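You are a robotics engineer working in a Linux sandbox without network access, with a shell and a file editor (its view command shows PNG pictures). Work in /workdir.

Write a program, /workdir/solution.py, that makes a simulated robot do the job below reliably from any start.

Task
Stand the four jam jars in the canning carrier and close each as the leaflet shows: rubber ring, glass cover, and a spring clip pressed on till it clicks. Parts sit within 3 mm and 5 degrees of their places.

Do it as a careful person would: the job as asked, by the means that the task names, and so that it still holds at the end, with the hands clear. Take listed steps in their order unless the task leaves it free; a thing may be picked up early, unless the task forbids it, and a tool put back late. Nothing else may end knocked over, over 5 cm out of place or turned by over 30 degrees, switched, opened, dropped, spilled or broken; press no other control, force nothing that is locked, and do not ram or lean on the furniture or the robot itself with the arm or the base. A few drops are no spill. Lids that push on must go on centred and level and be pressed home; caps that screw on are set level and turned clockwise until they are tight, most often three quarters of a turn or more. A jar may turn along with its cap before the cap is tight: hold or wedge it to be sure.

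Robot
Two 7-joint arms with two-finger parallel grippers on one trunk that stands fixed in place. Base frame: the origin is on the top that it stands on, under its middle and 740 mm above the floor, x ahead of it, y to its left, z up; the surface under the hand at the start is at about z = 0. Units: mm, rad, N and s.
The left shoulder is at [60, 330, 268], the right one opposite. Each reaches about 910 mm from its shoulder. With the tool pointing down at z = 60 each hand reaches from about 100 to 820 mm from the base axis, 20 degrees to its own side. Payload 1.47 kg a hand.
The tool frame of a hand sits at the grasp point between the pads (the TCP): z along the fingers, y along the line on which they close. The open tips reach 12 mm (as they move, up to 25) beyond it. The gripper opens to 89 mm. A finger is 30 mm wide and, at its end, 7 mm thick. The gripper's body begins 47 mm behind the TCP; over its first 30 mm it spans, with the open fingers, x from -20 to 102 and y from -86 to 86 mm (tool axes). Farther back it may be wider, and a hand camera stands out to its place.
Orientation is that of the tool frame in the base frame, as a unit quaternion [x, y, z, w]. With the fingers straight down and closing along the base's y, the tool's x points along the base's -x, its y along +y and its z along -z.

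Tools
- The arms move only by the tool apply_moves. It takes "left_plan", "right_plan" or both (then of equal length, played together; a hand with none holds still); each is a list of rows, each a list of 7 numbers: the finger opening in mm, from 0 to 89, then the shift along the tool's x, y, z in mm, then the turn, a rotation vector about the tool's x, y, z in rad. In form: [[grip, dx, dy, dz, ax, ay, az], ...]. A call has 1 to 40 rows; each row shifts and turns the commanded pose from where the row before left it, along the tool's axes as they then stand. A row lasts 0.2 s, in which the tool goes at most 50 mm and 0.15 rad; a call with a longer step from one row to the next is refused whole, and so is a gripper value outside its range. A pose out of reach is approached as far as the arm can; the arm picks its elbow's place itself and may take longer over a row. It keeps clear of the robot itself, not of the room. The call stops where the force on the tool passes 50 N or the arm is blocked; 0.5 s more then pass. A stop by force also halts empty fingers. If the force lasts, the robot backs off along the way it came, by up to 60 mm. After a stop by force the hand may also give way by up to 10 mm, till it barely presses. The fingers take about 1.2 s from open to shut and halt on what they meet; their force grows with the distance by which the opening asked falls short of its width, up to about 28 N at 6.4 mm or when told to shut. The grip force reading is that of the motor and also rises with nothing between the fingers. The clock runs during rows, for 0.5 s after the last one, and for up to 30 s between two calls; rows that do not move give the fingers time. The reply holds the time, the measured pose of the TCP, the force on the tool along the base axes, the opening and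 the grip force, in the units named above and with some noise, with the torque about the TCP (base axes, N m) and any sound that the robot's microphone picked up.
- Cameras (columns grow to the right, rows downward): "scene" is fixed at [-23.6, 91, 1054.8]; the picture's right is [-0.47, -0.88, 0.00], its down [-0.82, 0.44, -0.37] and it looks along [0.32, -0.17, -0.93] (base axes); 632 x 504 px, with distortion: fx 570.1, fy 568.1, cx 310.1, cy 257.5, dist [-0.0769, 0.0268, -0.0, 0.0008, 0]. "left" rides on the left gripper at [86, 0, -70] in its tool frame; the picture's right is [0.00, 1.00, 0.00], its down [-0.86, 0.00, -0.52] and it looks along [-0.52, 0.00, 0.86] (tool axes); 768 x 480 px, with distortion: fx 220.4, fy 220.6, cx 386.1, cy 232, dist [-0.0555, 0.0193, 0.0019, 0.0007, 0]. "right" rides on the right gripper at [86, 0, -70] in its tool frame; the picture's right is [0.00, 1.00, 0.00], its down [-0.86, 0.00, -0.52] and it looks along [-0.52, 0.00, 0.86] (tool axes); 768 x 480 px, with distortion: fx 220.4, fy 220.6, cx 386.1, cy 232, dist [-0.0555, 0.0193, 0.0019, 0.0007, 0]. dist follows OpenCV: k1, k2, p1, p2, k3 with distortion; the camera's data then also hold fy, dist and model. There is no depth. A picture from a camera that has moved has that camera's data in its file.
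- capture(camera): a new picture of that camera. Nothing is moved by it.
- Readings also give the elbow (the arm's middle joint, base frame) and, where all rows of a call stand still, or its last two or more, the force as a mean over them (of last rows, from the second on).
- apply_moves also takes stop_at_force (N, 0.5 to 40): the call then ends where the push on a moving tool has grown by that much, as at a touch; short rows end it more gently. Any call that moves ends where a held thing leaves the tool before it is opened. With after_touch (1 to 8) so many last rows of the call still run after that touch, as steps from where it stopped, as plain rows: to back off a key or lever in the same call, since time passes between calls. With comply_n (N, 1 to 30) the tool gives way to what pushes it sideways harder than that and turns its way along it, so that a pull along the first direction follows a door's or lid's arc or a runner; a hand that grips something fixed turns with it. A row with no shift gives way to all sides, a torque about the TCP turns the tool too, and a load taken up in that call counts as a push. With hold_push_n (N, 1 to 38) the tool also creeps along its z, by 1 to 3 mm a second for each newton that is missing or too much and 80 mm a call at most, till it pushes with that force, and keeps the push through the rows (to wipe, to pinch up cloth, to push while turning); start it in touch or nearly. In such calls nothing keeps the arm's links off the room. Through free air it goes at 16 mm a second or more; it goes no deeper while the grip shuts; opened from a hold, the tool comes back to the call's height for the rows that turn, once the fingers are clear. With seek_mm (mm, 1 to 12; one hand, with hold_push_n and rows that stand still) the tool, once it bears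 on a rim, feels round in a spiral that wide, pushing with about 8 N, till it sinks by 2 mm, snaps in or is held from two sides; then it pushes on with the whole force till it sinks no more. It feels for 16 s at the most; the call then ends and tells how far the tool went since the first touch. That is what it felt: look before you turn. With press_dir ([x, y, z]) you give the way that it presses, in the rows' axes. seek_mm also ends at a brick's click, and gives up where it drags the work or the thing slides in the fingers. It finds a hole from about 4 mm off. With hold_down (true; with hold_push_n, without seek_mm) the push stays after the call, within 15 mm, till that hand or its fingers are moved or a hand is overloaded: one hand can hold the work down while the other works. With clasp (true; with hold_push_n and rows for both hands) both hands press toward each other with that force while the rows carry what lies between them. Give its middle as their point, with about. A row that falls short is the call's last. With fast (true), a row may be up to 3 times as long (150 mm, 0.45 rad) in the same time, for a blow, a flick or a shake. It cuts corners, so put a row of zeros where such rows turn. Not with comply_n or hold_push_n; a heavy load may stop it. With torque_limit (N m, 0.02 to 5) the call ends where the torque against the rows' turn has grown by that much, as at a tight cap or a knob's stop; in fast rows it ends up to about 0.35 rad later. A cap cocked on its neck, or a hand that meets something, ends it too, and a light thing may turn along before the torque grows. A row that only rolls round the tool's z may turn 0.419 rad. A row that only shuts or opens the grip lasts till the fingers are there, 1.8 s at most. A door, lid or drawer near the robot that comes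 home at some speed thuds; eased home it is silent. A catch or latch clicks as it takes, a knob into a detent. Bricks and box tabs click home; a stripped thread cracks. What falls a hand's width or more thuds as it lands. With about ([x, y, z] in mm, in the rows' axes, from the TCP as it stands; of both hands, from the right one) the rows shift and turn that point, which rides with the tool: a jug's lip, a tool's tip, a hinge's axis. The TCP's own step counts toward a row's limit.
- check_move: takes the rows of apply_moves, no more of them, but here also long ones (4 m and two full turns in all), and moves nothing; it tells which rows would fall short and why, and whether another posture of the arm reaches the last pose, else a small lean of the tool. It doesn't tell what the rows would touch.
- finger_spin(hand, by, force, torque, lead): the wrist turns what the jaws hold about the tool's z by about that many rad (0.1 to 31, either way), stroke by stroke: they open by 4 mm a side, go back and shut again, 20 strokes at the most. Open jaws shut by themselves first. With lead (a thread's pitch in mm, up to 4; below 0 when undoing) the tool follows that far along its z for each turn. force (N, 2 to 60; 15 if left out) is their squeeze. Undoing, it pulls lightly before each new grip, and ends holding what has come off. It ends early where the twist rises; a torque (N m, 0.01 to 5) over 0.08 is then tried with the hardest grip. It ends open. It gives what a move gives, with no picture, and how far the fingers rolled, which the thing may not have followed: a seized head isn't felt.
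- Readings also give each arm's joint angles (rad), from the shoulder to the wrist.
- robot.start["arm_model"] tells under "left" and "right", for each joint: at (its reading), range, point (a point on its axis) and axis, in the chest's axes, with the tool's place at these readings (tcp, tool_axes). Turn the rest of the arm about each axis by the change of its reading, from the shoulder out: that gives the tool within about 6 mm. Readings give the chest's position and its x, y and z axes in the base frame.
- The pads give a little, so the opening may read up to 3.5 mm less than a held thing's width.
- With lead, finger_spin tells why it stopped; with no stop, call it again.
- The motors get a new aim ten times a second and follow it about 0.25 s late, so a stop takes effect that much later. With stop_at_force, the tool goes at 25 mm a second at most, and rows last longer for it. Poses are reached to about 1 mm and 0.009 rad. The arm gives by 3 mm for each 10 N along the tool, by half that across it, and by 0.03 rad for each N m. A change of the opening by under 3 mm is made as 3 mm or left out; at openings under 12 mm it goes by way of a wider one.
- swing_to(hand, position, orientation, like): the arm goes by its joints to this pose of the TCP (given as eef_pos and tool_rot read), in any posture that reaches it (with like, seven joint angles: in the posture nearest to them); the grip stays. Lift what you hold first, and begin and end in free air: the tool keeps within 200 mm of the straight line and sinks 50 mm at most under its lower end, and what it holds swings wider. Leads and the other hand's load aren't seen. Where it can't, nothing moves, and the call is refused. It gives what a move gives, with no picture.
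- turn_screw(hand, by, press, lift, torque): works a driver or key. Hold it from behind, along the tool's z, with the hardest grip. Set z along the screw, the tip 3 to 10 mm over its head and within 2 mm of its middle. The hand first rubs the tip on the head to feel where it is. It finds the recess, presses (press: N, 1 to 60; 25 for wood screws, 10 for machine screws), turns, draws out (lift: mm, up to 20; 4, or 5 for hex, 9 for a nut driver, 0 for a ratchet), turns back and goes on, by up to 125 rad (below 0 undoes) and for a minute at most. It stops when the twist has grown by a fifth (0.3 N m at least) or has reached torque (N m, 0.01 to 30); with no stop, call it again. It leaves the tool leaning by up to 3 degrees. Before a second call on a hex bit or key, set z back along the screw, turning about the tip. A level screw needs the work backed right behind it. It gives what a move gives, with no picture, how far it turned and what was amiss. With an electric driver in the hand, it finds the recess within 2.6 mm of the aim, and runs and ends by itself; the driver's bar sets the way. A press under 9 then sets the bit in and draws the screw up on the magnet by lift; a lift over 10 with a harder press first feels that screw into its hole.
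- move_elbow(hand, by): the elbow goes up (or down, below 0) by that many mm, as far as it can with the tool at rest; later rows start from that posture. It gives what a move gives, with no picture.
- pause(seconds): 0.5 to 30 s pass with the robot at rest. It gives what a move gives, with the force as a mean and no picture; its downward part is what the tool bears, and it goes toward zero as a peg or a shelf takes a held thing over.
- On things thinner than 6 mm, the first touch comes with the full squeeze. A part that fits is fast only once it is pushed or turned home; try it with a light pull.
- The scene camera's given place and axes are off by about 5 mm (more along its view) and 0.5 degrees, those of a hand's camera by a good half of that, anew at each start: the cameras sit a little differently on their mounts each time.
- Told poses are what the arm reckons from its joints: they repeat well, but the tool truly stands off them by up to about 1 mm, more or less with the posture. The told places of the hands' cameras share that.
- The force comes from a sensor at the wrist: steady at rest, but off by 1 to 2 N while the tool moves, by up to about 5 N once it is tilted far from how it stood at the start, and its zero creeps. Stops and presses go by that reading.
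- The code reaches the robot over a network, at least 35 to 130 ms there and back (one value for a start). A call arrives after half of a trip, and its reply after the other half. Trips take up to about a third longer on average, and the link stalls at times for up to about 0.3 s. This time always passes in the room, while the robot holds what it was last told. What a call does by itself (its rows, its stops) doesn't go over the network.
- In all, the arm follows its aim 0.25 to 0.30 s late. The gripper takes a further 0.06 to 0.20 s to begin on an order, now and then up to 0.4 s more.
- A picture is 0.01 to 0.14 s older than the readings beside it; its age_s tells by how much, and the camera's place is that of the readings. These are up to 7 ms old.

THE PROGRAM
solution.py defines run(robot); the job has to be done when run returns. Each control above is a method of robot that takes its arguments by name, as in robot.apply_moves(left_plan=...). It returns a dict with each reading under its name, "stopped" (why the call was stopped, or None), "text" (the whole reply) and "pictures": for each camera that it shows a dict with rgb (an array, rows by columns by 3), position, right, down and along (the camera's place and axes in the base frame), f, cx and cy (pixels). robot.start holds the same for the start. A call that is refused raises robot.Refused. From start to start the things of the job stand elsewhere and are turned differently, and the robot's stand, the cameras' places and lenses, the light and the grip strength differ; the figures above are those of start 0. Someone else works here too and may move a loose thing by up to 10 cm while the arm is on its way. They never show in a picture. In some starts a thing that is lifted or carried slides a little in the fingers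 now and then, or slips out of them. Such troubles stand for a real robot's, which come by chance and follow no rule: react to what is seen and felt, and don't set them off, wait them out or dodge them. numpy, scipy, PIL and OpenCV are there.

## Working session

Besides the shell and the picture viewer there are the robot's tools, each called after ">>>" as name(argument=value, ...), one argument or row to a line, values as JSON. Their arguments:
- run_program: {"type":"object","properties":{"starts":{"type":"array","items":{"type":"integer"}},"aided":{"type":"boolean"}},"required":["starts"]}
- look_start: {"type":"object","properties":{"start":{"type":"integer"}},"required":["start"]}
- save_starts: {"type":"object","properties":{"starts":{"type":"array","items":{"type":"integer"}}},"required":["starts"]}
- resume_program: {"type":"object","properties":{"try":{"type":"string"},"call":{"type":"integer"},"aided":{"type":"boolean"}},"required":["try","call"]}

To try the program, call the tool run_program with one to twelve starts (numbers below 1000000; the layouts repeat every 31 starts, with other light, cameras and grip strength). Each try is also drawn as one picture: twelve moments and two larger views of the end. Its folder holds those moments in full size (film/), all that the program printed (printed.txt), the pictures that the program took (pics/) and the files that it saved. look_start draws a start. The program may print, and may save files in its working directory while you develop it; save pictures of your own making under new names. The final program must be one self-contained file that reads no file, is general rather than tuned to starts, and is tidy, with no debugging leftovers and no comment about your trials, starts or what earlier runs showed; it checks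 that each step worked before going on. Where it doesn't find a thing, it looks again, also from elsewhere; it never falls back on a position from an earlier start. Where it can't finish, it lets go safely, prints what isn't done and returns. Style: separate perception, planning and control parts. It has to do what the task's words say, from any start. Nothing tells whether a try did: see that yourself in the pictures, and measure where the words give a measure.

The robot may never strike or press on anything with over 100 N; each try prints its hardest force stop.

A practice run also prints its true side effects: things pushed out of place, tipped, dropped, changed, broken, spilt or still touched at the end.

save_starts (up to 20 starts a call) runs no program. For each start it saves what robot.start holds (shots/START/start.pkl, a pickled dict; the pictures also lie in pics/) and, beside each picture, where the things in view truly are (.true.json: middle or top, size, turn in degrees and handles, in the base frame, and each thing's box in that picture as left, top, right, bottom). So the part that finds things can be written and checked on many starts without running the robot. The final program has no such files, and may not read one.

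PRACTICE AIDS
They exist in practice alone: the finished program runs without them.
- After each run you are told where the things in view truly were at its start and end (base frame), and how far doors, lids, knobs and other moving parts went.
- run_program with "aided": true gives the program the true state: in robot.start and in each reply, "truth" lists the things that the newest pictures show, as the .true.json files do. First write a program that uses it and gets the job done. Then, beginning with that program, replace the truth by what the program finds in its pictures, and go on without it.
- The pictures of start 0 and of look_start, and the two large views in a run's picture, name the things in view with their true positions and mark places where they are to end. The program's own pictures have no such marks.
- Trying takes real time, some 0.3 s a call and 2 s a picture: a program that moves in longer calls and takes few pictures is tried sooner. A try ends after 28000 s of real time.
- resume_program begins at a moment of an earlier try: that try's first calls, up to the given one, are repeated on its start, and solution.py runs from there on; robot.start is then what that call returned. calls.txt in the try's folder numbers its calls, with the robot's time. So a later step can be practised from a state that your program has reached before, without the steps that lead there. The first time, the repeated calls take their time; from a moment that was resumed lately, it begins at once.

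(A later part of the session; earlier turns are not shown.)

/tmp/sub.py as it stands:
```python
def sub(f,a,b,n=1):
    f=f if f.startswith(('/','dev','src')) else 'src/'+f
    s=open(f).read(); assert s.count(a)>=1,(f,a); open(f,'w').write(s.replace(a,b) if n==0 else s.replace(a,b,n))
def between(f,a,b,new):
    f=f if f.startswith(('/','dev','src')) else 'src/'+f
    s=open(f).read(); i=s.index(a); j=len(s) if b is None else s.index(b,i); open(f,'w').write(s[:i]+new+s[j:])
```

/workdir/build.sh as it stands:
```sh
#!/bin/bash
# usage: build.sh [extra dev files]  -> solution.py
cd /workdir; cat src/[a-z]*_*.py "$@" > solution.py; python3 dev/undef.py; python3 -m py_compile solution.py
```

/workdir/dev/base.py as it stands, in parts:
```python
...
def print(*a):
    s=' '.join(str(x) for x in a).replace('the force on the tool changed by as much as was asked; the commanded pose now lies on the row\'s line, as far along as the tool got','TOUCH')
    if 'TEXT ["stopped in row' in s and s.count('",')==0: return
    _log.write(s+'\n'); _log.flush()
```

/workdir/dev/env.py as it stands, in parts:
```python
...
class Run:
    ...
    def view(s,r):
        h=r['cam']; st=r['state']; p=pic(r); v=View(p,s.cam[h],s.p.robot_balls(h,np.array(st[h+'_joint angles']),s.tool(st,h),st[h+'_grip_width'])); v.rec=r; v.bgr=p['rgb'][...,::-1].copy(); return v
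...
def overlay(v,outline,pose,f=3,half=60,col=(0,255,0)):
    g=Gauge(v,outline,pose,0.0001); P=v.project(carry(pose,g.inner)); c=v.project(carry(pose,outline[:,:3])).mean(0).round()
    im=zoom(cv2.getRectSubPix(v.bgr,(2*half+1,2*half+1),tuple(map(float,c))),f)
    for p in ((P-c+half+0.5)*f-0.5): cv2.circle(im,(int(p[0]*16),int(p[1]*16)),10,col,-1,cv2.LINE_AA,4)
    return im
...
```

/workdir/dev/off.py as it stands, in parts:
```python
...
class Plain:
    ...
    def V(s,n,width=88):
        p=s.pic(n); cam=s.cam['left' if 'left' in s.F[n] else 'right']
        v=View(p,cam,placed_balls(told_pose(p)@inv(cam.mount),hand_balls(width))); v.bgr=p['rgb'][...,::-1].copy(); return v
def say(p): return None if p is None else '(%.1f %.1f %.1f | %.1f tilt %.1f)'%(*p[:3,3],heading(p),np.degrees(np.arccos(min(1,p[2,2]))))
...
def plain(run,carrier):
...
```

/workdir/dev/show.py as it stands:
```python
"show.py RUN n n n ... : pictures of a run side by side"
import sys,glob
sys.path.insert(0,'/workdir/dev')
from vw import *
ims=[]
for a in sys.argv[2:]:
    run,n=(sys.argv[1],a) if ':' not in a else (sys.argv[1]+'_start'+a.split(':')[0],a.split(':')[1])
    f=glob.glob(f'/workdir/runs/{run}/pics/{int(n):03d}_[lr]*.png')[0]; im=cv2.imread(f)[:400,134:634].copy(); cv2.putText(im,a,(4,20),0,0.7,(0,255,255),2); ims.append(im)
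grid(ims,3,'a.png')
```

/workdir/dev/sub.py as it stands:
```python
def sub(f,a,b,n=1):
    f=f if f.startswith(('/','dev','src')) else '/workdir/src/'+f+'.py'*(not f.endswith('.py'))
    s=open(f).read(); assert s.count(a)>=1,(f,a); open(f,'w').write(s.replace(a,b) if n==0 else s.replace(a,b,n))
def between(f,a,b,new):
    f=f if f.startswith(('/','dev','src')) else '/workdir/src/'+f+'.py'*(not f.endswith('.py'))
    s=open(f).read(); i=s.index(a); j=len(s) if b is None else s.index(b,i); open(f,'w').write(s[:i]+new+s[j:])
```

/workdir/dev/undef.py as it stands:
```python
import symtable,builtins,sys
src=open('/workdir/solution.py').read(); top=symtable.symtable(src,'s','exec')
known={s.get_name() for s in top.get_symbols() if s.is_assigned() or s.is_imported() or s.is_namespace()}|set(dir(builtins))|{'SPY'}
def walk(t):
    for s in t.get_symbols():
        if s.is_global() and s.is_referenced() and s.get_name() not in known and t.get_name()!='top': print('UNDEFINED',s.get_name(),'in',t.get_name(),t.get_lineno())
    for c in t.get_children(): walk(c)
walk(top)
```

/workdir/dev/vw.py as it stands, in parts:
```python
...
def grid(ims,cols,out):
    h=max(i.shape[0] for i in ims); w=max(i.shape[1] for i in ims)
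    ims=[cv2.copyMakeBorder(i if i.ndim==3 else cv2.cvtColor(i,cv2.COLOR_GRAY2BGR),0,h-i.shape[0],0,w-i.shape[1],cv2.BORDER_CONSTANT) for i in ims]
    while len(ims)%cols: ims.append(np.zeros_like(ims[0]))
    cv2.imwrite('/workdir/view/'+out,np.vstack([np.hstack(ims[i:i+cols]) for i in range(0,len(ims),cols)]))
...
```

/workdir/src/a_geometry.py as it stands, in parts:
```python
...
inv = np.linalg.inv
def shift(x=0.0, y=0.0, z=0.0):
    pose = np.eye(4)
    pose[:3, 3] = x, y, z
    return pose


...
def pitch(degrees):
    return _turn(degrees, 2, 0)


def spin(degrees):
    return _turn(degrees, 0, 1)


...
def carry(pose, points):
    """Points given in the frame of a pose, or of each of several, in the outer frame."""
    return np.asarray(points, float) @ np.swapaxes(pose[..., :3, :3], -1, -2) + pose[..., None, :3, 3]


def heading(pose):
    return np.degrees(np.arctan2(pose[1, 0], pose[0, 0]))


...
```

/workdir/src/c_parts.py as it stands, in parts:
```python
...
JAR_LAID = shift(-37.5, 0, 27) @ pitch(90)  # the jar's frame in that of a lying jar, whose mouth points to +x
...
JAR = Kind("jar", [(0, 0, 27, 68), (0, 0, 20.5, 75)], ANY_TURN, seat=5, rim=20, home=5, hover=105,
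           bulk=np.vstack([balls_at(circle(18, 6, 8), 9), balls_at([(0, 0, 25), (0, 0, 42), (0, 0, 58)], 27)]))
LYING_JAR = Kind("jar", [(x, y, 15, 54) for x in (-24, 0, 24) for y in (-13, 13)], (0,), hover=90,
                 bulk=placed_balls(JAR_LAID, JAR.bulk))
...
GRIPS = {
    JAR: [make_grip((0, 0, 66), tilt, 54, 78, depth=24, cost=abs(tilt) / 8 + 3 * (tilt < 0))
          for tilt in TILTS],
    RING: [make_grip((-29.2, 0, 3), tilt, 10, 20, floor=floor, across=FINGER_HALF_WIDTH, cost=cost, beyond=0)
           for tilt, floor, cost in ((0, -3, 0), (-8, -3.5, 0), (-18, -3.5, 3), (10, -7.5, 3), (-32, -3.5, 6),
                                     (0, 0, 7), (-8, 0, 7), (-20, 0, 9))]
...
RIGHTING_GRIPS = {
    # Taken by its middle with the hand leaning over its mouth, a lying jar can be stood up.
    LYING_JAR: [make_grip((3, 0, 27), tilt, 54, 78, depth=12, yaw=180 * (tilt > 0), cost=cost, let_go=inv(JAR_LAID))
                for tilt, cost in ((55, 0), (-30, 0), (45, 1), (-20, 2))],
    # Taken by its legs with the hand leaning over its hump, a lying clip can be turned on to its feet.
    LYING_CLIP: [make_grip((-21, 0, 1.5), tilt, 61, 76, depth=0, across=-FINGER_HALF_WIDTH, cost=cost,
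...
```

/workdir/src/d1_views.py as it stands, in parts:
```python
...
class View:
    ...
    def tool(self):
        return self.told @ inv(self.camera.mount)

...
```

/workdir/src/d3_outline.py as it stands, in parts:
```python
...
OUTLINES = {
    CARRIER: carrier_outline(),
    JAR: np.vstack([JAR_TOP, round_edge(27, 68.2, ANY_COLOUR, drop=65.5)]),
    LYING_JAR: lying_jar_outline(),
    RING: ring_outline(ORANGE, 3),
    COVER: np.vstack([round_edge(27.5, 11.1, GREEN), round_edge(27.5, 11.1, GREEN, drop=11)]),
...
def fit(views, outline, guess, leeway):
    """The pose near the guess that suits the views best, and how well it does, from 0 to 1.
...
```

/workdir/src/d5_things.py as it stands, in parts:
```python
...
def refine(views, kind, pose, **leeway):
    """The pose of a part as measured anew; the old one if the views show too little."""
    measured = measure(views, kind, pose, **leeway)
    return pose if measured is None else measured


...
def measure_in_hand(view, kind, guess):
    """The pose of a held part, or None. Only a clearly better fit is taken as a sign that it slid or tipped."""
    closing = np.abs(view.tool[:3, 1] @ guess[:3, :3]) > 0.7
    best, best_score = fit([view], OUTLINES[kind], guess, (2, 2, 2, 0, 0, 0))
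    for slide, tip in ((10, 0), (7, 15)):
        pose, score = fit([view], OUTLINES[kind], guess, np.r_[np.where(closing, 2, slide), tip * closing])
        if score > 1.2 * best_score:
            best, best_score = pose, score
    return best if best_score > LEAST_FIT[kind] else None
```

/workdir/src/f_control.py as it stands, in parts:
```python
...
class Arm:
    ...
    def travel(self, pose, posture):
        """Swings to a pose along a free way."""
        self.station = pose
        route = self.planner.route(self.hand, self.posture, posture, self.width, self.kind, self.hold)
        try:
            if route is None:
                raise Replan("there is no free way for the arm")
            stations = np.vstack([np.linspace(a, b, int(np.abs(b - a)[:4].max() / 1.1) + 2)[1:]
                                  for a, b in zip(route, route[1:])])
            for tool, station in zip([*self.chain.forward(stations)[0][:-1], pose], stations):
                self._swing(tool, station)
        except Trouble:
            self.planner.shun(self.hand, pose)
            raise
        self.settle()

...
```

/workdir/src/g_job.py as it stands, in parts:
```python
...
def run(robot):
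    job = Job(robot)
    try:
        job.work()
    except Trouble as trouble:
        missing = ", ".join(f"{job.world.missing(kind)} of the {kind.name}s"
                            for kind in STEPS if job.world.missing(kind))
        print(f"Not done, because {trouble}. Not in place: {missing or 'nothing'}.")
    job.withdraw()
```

View /workdir/view/a.png

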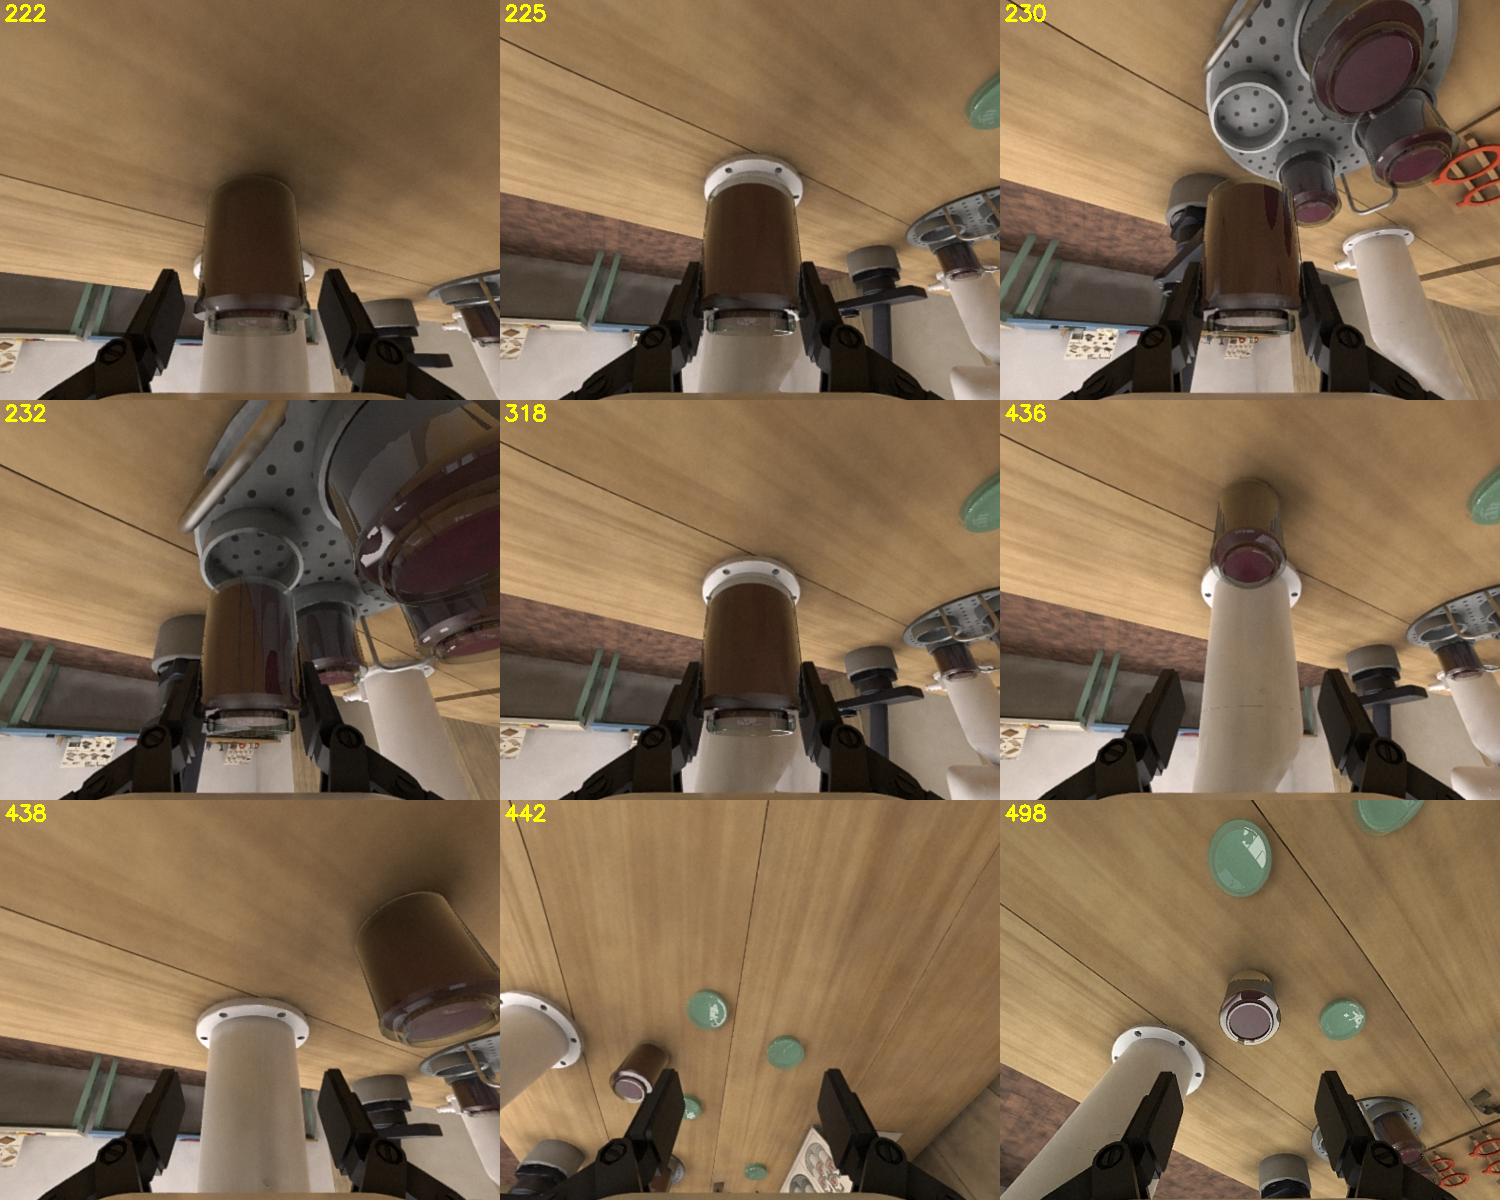

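```bash
cd /workdir; cat > /tmp/t57.py <<'EOF'
exec(open('/workdir/dev/off.py').read())
r=plain('041_start230',(177,-25,79))
v=r.V(222,78); pose=refine([v],JAR,shift(158,389)@spin(heading(v.tool)),reach=6); print(say(pose)); hold=inv(pose)@v.tool; print(hold.round(2))
ims=[]
for n in (225,230,232,318):
    v=r.V(n,54); guess=v.tool@inv(hold); closing=np.abs(v.tool[:3,1]@guess[:3,:3])>0.7
    res=[fit([v],OUTLINES[JAR],guess,(2,2,2,0,0,0))]+[fit([v],OUTLINES[JAR],guess,np.r_[np.where(closing,2,s),t*closing]) for s,t in ((10,0),(7,15))]
    print(n,[(say(inv(guess)@p),round(s,3)) for p,s in res]); ims+=[overlay(v,OUTLINES[JAR],p,2,110) for p,s in res]
grid(ims,3,'a.png')
EOF
python3 /tmp/t57.py
```

```text
(156.5 388.3 0.0 | 29.8 tilt 0.0)
[[ 0.87  0.   -0.5  -1.27]
 [ 0.   -1.   -0.    0.2 ]
 [-0.5   0.   -0.87 65.5 ]
 [ 0.    0.    0.    1.  ]]
225 [('(-0.3 0.6 -2.0 | -0.0 tilt 0.0)', 0.32), ('(-3.8 0.1 -5.2 | -0.0 tilt 0.0)', 0.363), ('(-3.1 0.2 -5.9 | -0.0 tilt 5.1)', 0.384)]
230 [('(0.2 0.8 -0.6 | 0.0 tilt 0.0)', 0.354), ('(0.3 0.4 -5.0 | 0.0 tilt 0.0)', 0.382), ('(-0.4 0.1 -0.5 | 0.0 tilt 2.6)', 0.427)]
232 [('(-0.6 1.2 1.1 | 0.0 tilt 0.0)', 0.319), ('(-3.9 0.6 -5.5 | 0.0 tilt 0.0)', 0.385), ('(-4.5 -0.9 4.4 | 0.0 tilt 11.4)', 0.413)]
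318 [('(1.0 -0.1 -1.9 | 0.0 tilt 0.0)', 0.305), ('(8.4 -0.5 -4.0 | 0.0 tilt 0.0)', 0.374), ('(-5.1 0.5 -6.2 | 0.0 tilt 5.6)', 0.382)]
```

View /workdir/view/a.png

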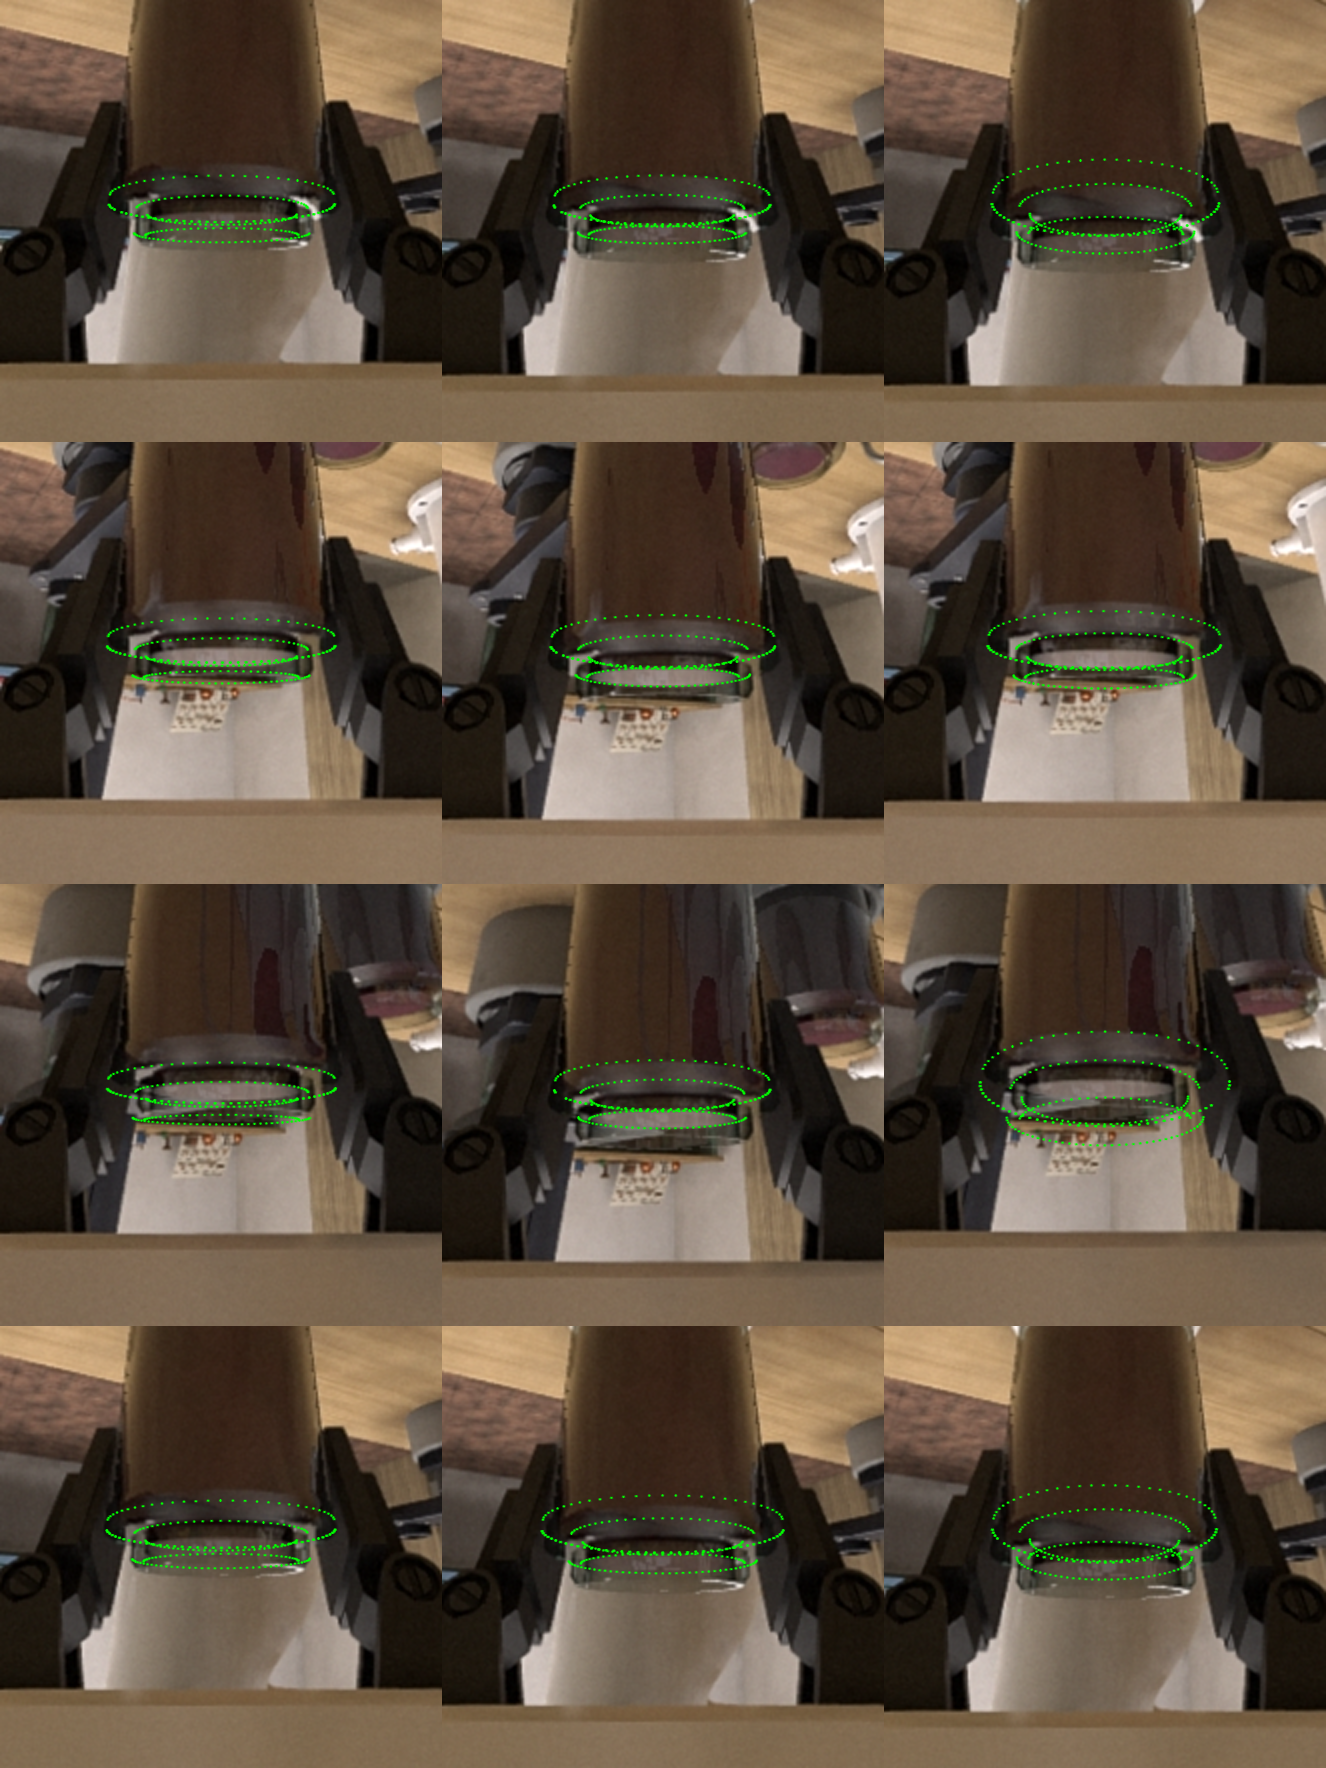

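```bash
cd /workdir; cat > /tmp/t58.py <<'EOF'
exec(open('/workdir/dev/off.py').read())
r=plain('041_start230',(177,-25,79))
v=r.V(222,78); pose=refine([v],JAR,shift(158,389)@spin(heading(v.tool)),reach=6); hold=inv(pose)@v.tool
L=OUTLINES[LYING_JAR]; jam=np.c_[carry(inv(JAR_LAID),L[:,:3]),L[:,3:6]@JAR_LAID[:3,:3],L[:,6:]]
for name,O in (('jam',jam),('both',np.vstack([OUTLINES[JAR],jam,jam,jam]))):
  for off in (np.eye(4),shift(6),shift(z=6),shift(z=42)@pitch(8)@shift(z=-42)):
    for n in (225,230,232,318):
        v=r.V(n,54); true=v.tool@inv(hold); guess=true@off; closing=np.abs(v.tool[:3,1]@guess[:3,:3])>0.7
        res=[fit([v],O,guess,(2,2,2,0,0,0))]+[fit([v],O,guess,np.r_[np.where(closing,2,s),t*closing]) for s,t in ((10,0),(7,15))]
        print(name,n,[(say(inv(true)@p),round(s,3)) for p,s in res])
    print()
EOF
python3 /tmp/t58.py
```

```text
jam 225 [('(1.0 -2.0 -1.4 | -0.0 tilt 0.0)', 0.275), ('(6.6 0.8 5.5 | -0.0 tilt 0.0)', 0.339), ('(7.0 0.2 6.4 | -0.0 tilt 15.0)', 0.293)]
jam 230 [('(-1.0 0.2 -1.6 | 0.0 tilt 0.0)', 0.194), ('(4.6 -1.9 4.7 | 0.0 tilt 0.0)', 0.328), ('(-1.0 0.8 -2.3 | 0.0 tilt 7.4)', 0.406)]
jam 232 [('(-1.5 0.6 -1.8 | 0.0 tilt 0.0)', 0.26), ('(-3.1 0.5 -2.2 | 0.0 tilt 0.0)', 0.327), ('(1.0 0.6 -2.1 | 0.0 tilt 7.4)', 0.498)]
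jam 318 [('(1.3 -2.0 -1.4 | 0.0 tilt 0.0)', 0.279), ('(10.0 -0.0 -1.7 | 0.0 tilt 0.0)', 0.332), ('(4.0 -2.0 -1.7 | 0.0 tilt 8.0)', 0.368)]

jam 225 [('(7.2 1.0 -1.3 | -0.0 tilt 0.0)', 0.281), ('(11.4 0.3 5.7 | -0.0 tilt 0.0)', 0.418), ('(8.3 0.2 6.2 | 0.0 tilt 13.8)', 0.326)]
jam 230 [('(4.3 -0.5 -1.0 | 0.0 tilt 0.0)', 0.137), ('(4.7 -1.9 4.7 | 0.0 tilt 0.0)', 0.328), ('(1.8 0.1 -1.9 | -0.0 tilt 7.4)', 0.441)]
jam 232 [('(6.2 -0.5 -1.0 | 0.0 tilt 0.0)', 0.106), ('(-3.2 0.5 -2.3 | 0.0 tilt 0.0)', 0.299), ('(1.5 0.9 -2.0 | 0.0 tilt 7.5)', 0.478)]
jam 318 [('(6.6 -1.0 -0.8 | 0.0 tilt 0.0)', 0.276), ('(11.7 0.4 5.7 | 0.0 tilt 0.0)', 0.423), ('(8.2 -0.0 5.1 | -0.0 tilt 9.3)', 0.344)]

jam 225 [('(1.1 -1.8 4.9 | -0.0 tilt 0.0)', 0.243), ('(6.6 0.8 5.6 | -0.0 tilt 0.0)', 0.35), ('(0.4 -0.3 -1.0 | -0.0 tilt 2.5)', 0.363)]
jam 230 [('(0.7 -1.2 4.5 | 0.0 tilt 0.0)', 0.258), ('(-6.4 -1.3 3.8 | 0.0 tilt 0.0)', 0.339), ('(-4.0 -1.3 4.0 | -0.0 tilt 2.6)', 0.346)]
jam 232 [('(-0.9 1.2 7.1 | 0.0 tilt 0.0)', 0.225), ('(-2.6 0.7 -2.0 | 0.0 tilt 0.0)', 0.318), ('(4.5 -0.7 -1.0 | 0.0 tilt 8.3)', 0.391)]
jam 318 [('(1.5 -1.8 4.5 | 0.0 tilt 0.0)', 0.246), ('(6.6 0.9 5.3 | 0.0 tilt 0.0)', 0.328), ('(1.5 0.6 5.3 | 0.0 tilt 8.0)', 0.282)]

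jam 225 [('(-4.9 -0.4 -1.5 | -0.0 tilt 8.0)', 0.25), ('(-5.0 -0.4 -1.6 | -0.0 tilt 8.0)', 0.267), ('(-7.1 0.1 -0.6 | 0.0 tilt 14.7)', 0.286)]
jam 230 [('(-6.0 -0.8 1.3 | -0.0 tilt 8.0)', 0.184), ('(-10.9 -0.6 -6.0 | -0.0 tilt 8.0)', 0.298), ('(-8.1 -0.8 -3.2 | -0.0 tilt 7.0)', 0.407)]
jam 232 [('(-5.3 1.0 -1.1 | 0.0 tilt 8.0)', 0.189), ('(-10.6 0.2 -6.3 | 0.0 tilt 8.0)', 0.257), ('(-2.1 0.4 -2.5 | -0.0 tilt 6.1)', 0.436)]
jam 318 [('(-5.0 -0.4 -1.1 | 0.0 tilt 8.0)', 0.26), ('(-5.1 -0.5 -1.2 | 0.0 tilt 8.0)', 0.275), ('(-7.0 -0.1 -0.6 | 0.0 tilt 15.0)', 0.289)]

both 225 [('(1.0 -2.0 -1.4 | -0.0 tilt 0.0)', 0.277), ('(10.0 0.1 -1.4 | -0.0 tilt 0.0)', 0.321), ('(-0.1 -2.0 -1.8 | -0.0 tilt 0.5)', 0.296)]
both 230 [('(-0.2 0.4 -1.3 | 0.0 tilt 0.0)', 0.253), ('(-2.1 -0.5 -2.3 | 0.0 tilt 0.0)', 0.286), ('(1.2 0.2 -1.9 | 0.0 tilt 6.7)', 0.399)]
both 232 [('(-0.6 0.7 -1.8 | 0.0 tilt 0.0)', 0.264), ('(-3.8 0.3 -2.8 | 0.0 tilt 0.0)', 0.313), ('(0.6 0.5 -2.2 | 0.0 tilt 7.2)', 0.418)]
both 318 [('(1.7 -2.0 -1.7 | 0.0 tilt 0.0)', 0.272), ('(10.0 -0.0 -1.7 | 0.0 tilt 0.0)', 0.331), ('(1.9 -2.0 -2.2 | 0.0 tilt 0.5)', 0.292)]

both 225 [('(7.3 -0.8 -0.7 | -0.0 tilt 0.0)', 0.286), ('(11.5 0.3 5.8 | -0.0 tilt 0.0)', 0.348), ('(8.4 0.1 -0.9 | -0.0 tilt 1.5)', 0.324)]
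both 230 [('(6.5 -0.7 -1.0 | 0.0 tilt 0.0)', 0.221), ('(4.5 -1.9 4.6 | 0.0 tilt 0.0)', 0.294), ('(2.0 0.2 -1.8 | 0.0 tilt 6.8)', 0.383)]
both 232 [('(6.2 -0.7 -0.9 | 0.0 tilt 0.0)', 0.214), ('(-3.2 0.3 -2.8 | 0.0 tilt 0.0)', 0.292), ('(1.6 0.6 -2.0 | -0.0 tilt 7.4)', 0.405)]
both 318 [('(6.8 -1.0 -0.8 | 0.0 tilt 0.0)', 0.287), ('(10.7 0.2 -1.0 | 0.0 tilt 0.0)', 0.353), ('(11.4 -0.2 -2.0 | 0.0 tilt 2.3)', 0.36)]

both 225 [('(1.2 -1.8 4.9 | -0.0 tilt 0.0)', 0.232), ('(1.6 -2.0 -1.5 | -0.0 tilt 0.0)', 0.285), ('(3.8 -0.2 -1.0 | 0.0 tilt 11.1)', 0.316)]
both 230 [('(0.1 -1.2 4.5 | 0.0 tilt 0.0)', 0.261), ('(0.7 -1.2 4.5 | 0.0 tilt 0.0)', 0.277), ('(-0.8 -0.0 3.2 | 0.0 tilt 9.0)', 0.314)]
both 232 [('(-0.0 -1.2 7.1 | 0.0 tilt 0.0)', 0.221), ('(-3.8 0.2 -2.6 | 0.0 tilt 0.0)', 0.299), ('(4.5 0.1 -1.0 | 0.0 tilt 8.0)', 0.289)]
both 318 [('(0.8 -1.0 4.6 | 0.0 tilt 0.0)', 0.233), ('(-1.3 -0.2 -2.2 | 0.0 tilt 0.0)', 0.294), ('(1.6 0.4 4.9 | 0.0 tilt 8.9)', 0.3)]

both 225 [('(-4.6 -0.3 -1.0 | -0.0 tilt 8.0)', 0.269), ('(-4.6 -0.4 -1.5 | -0.0 tilt 8.0)', 0.289), ('(-6.0 -0.1 -0.4 | -0.0 tilt 14.0)', 0.32)]
both 230 [('(-6.4 -0.7 1.4 | -0.0 tilt 8.0)', 0.269), ('(0.1 0.1 3.9 | -0.0 tilt 8.0)', 0.306), ('(-3.3 0.1 3.1 | 0.0 tilt 13.3)', 0.307)]
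both 232 [('(-5.1 0.9 -1.2 | 0.0 tilt 8.0)', 0.267), ('(-11.1 -0.4 -5.9 | 0.0 tilt 8.0)', 0.296), ('(-2.3 0.4 -2.5 | 0.0 tilt 6.1)', 0.383)]
both 318 [('(-4.9 -0.6 -1.1 | 0.0 tilt 8.0)', 0.267), ('(-5.0 -0.6 -1.9 | 0.0 tilt 8.0)', 0.284), ('(-5.2 0.2 -0.2 | 0.0 tilt 12.7)', 0.321)]
```

```bash
cd /workdir; cat > /tmp/e5.py <<'EOF'
exec(open('/workdir/dev/sub.py').read())
sub('d5_things','''    closing = np.abs(view.tool[:3, 1] @ guess[:3, :3]) > 0.7
''','''    if kind is JAR and (inv(guess) @ view.pose)[2, 3] < JAR.top + 15:  # seen edge-on, its mouth tells too little
        return None
    closing = np.abs(view.tool[:3, 1] @ guess[:3, :3]) > 0.7
''')
sub('g_job','''            except Trouble:
                troubles += 1
''','''            except Trouble as trouble:
                print(f"Looking again, because {trouble}.")
                troubles += 1
''')
EOF
python3 /tmp/e5.py; ./build.sh; python3 dev/lint.py; grep -n '.\{121,\}' src/*.py; python3 - <<'EOF'
exec(open('/workdir/dev/env.py').read())
cam=shift(86,0,-70)
for g in GRIPS[JAR]: print(g.cost,(g.hold@cam)[:3,3])
for g in RIGHTING_GRIPS[LYING_JAR]: print('r',g.cost,(g.let_go@g.hold@cam)[:3,3])
EOF
python3 dev/show.py 041 234:258 234:260 234:313 236:238 236:290 239:120 239:326 239:328 239:332 240:556 240:558 240:608
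```

```text
unused run
0.0 [ 86.     0.   134.14]
1.875 [ 65.43   0.   154.07]
4.875 [100.7    0.   109.56]
3.75 [ 40.41   0.   168.01]
6.75 [108.55   0.    82.01]
5.625 [ 12.63   0.   174.99]
r 0 [-116.41   -0.     56.82]
r 0 [-26.4    0.   155.05]
r 1 [-117.48   -0.     36.35]
r 2 [-45.89   0.   148.72]
```

View /workdir/view/a.png

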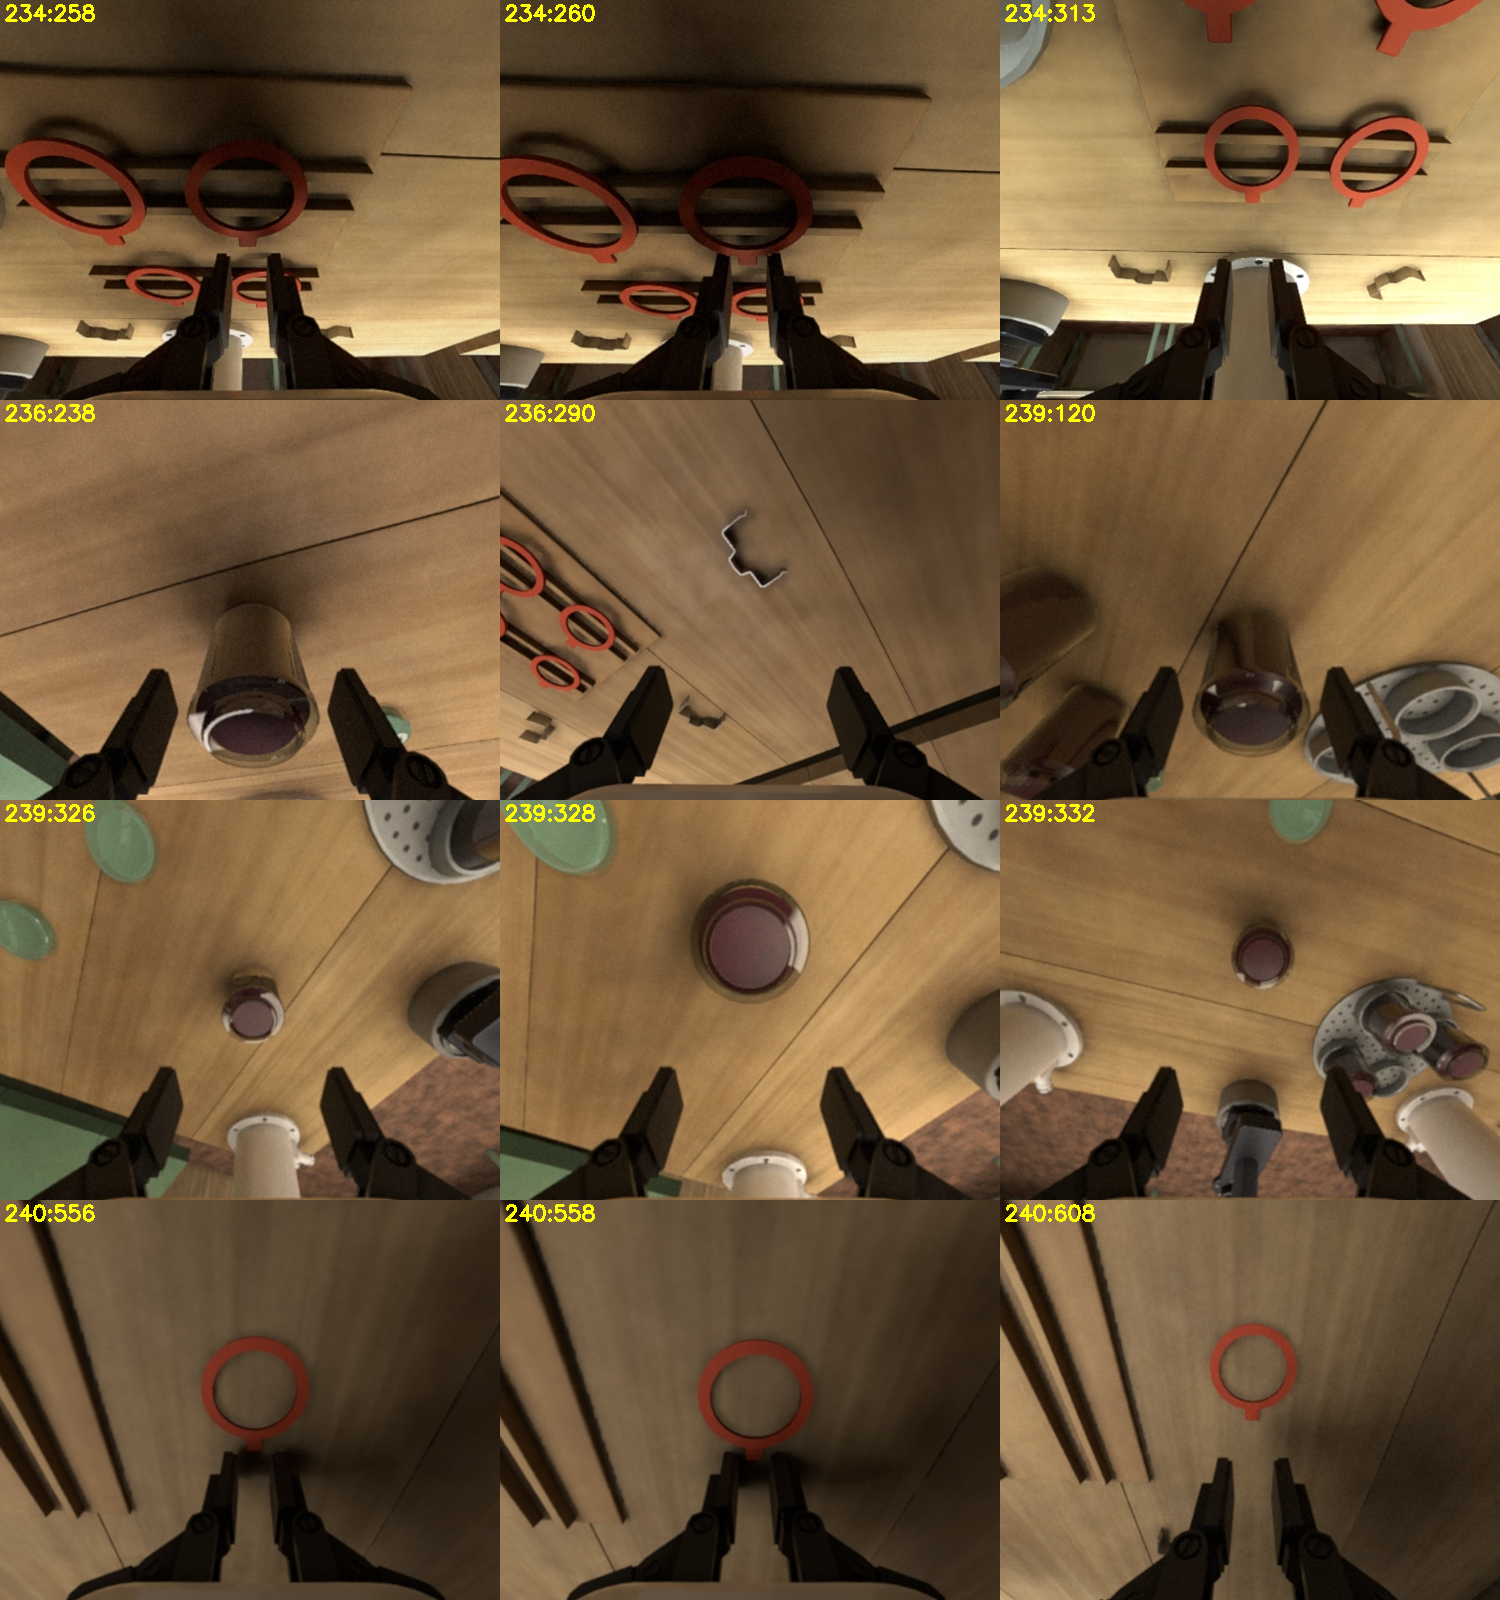

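```bash
cd /workdir; ./build.sh; md5sum solution.py; rm -rf /tmp/src_042; cp -r src /tmp/src_042; cp solution.py /tmp/solution_042.py; grep -n "_wrap\|SPY\|pickle" solution.py
```

```text
cf94eab98bb6ded0599bd8097823b89b  solution.py
```

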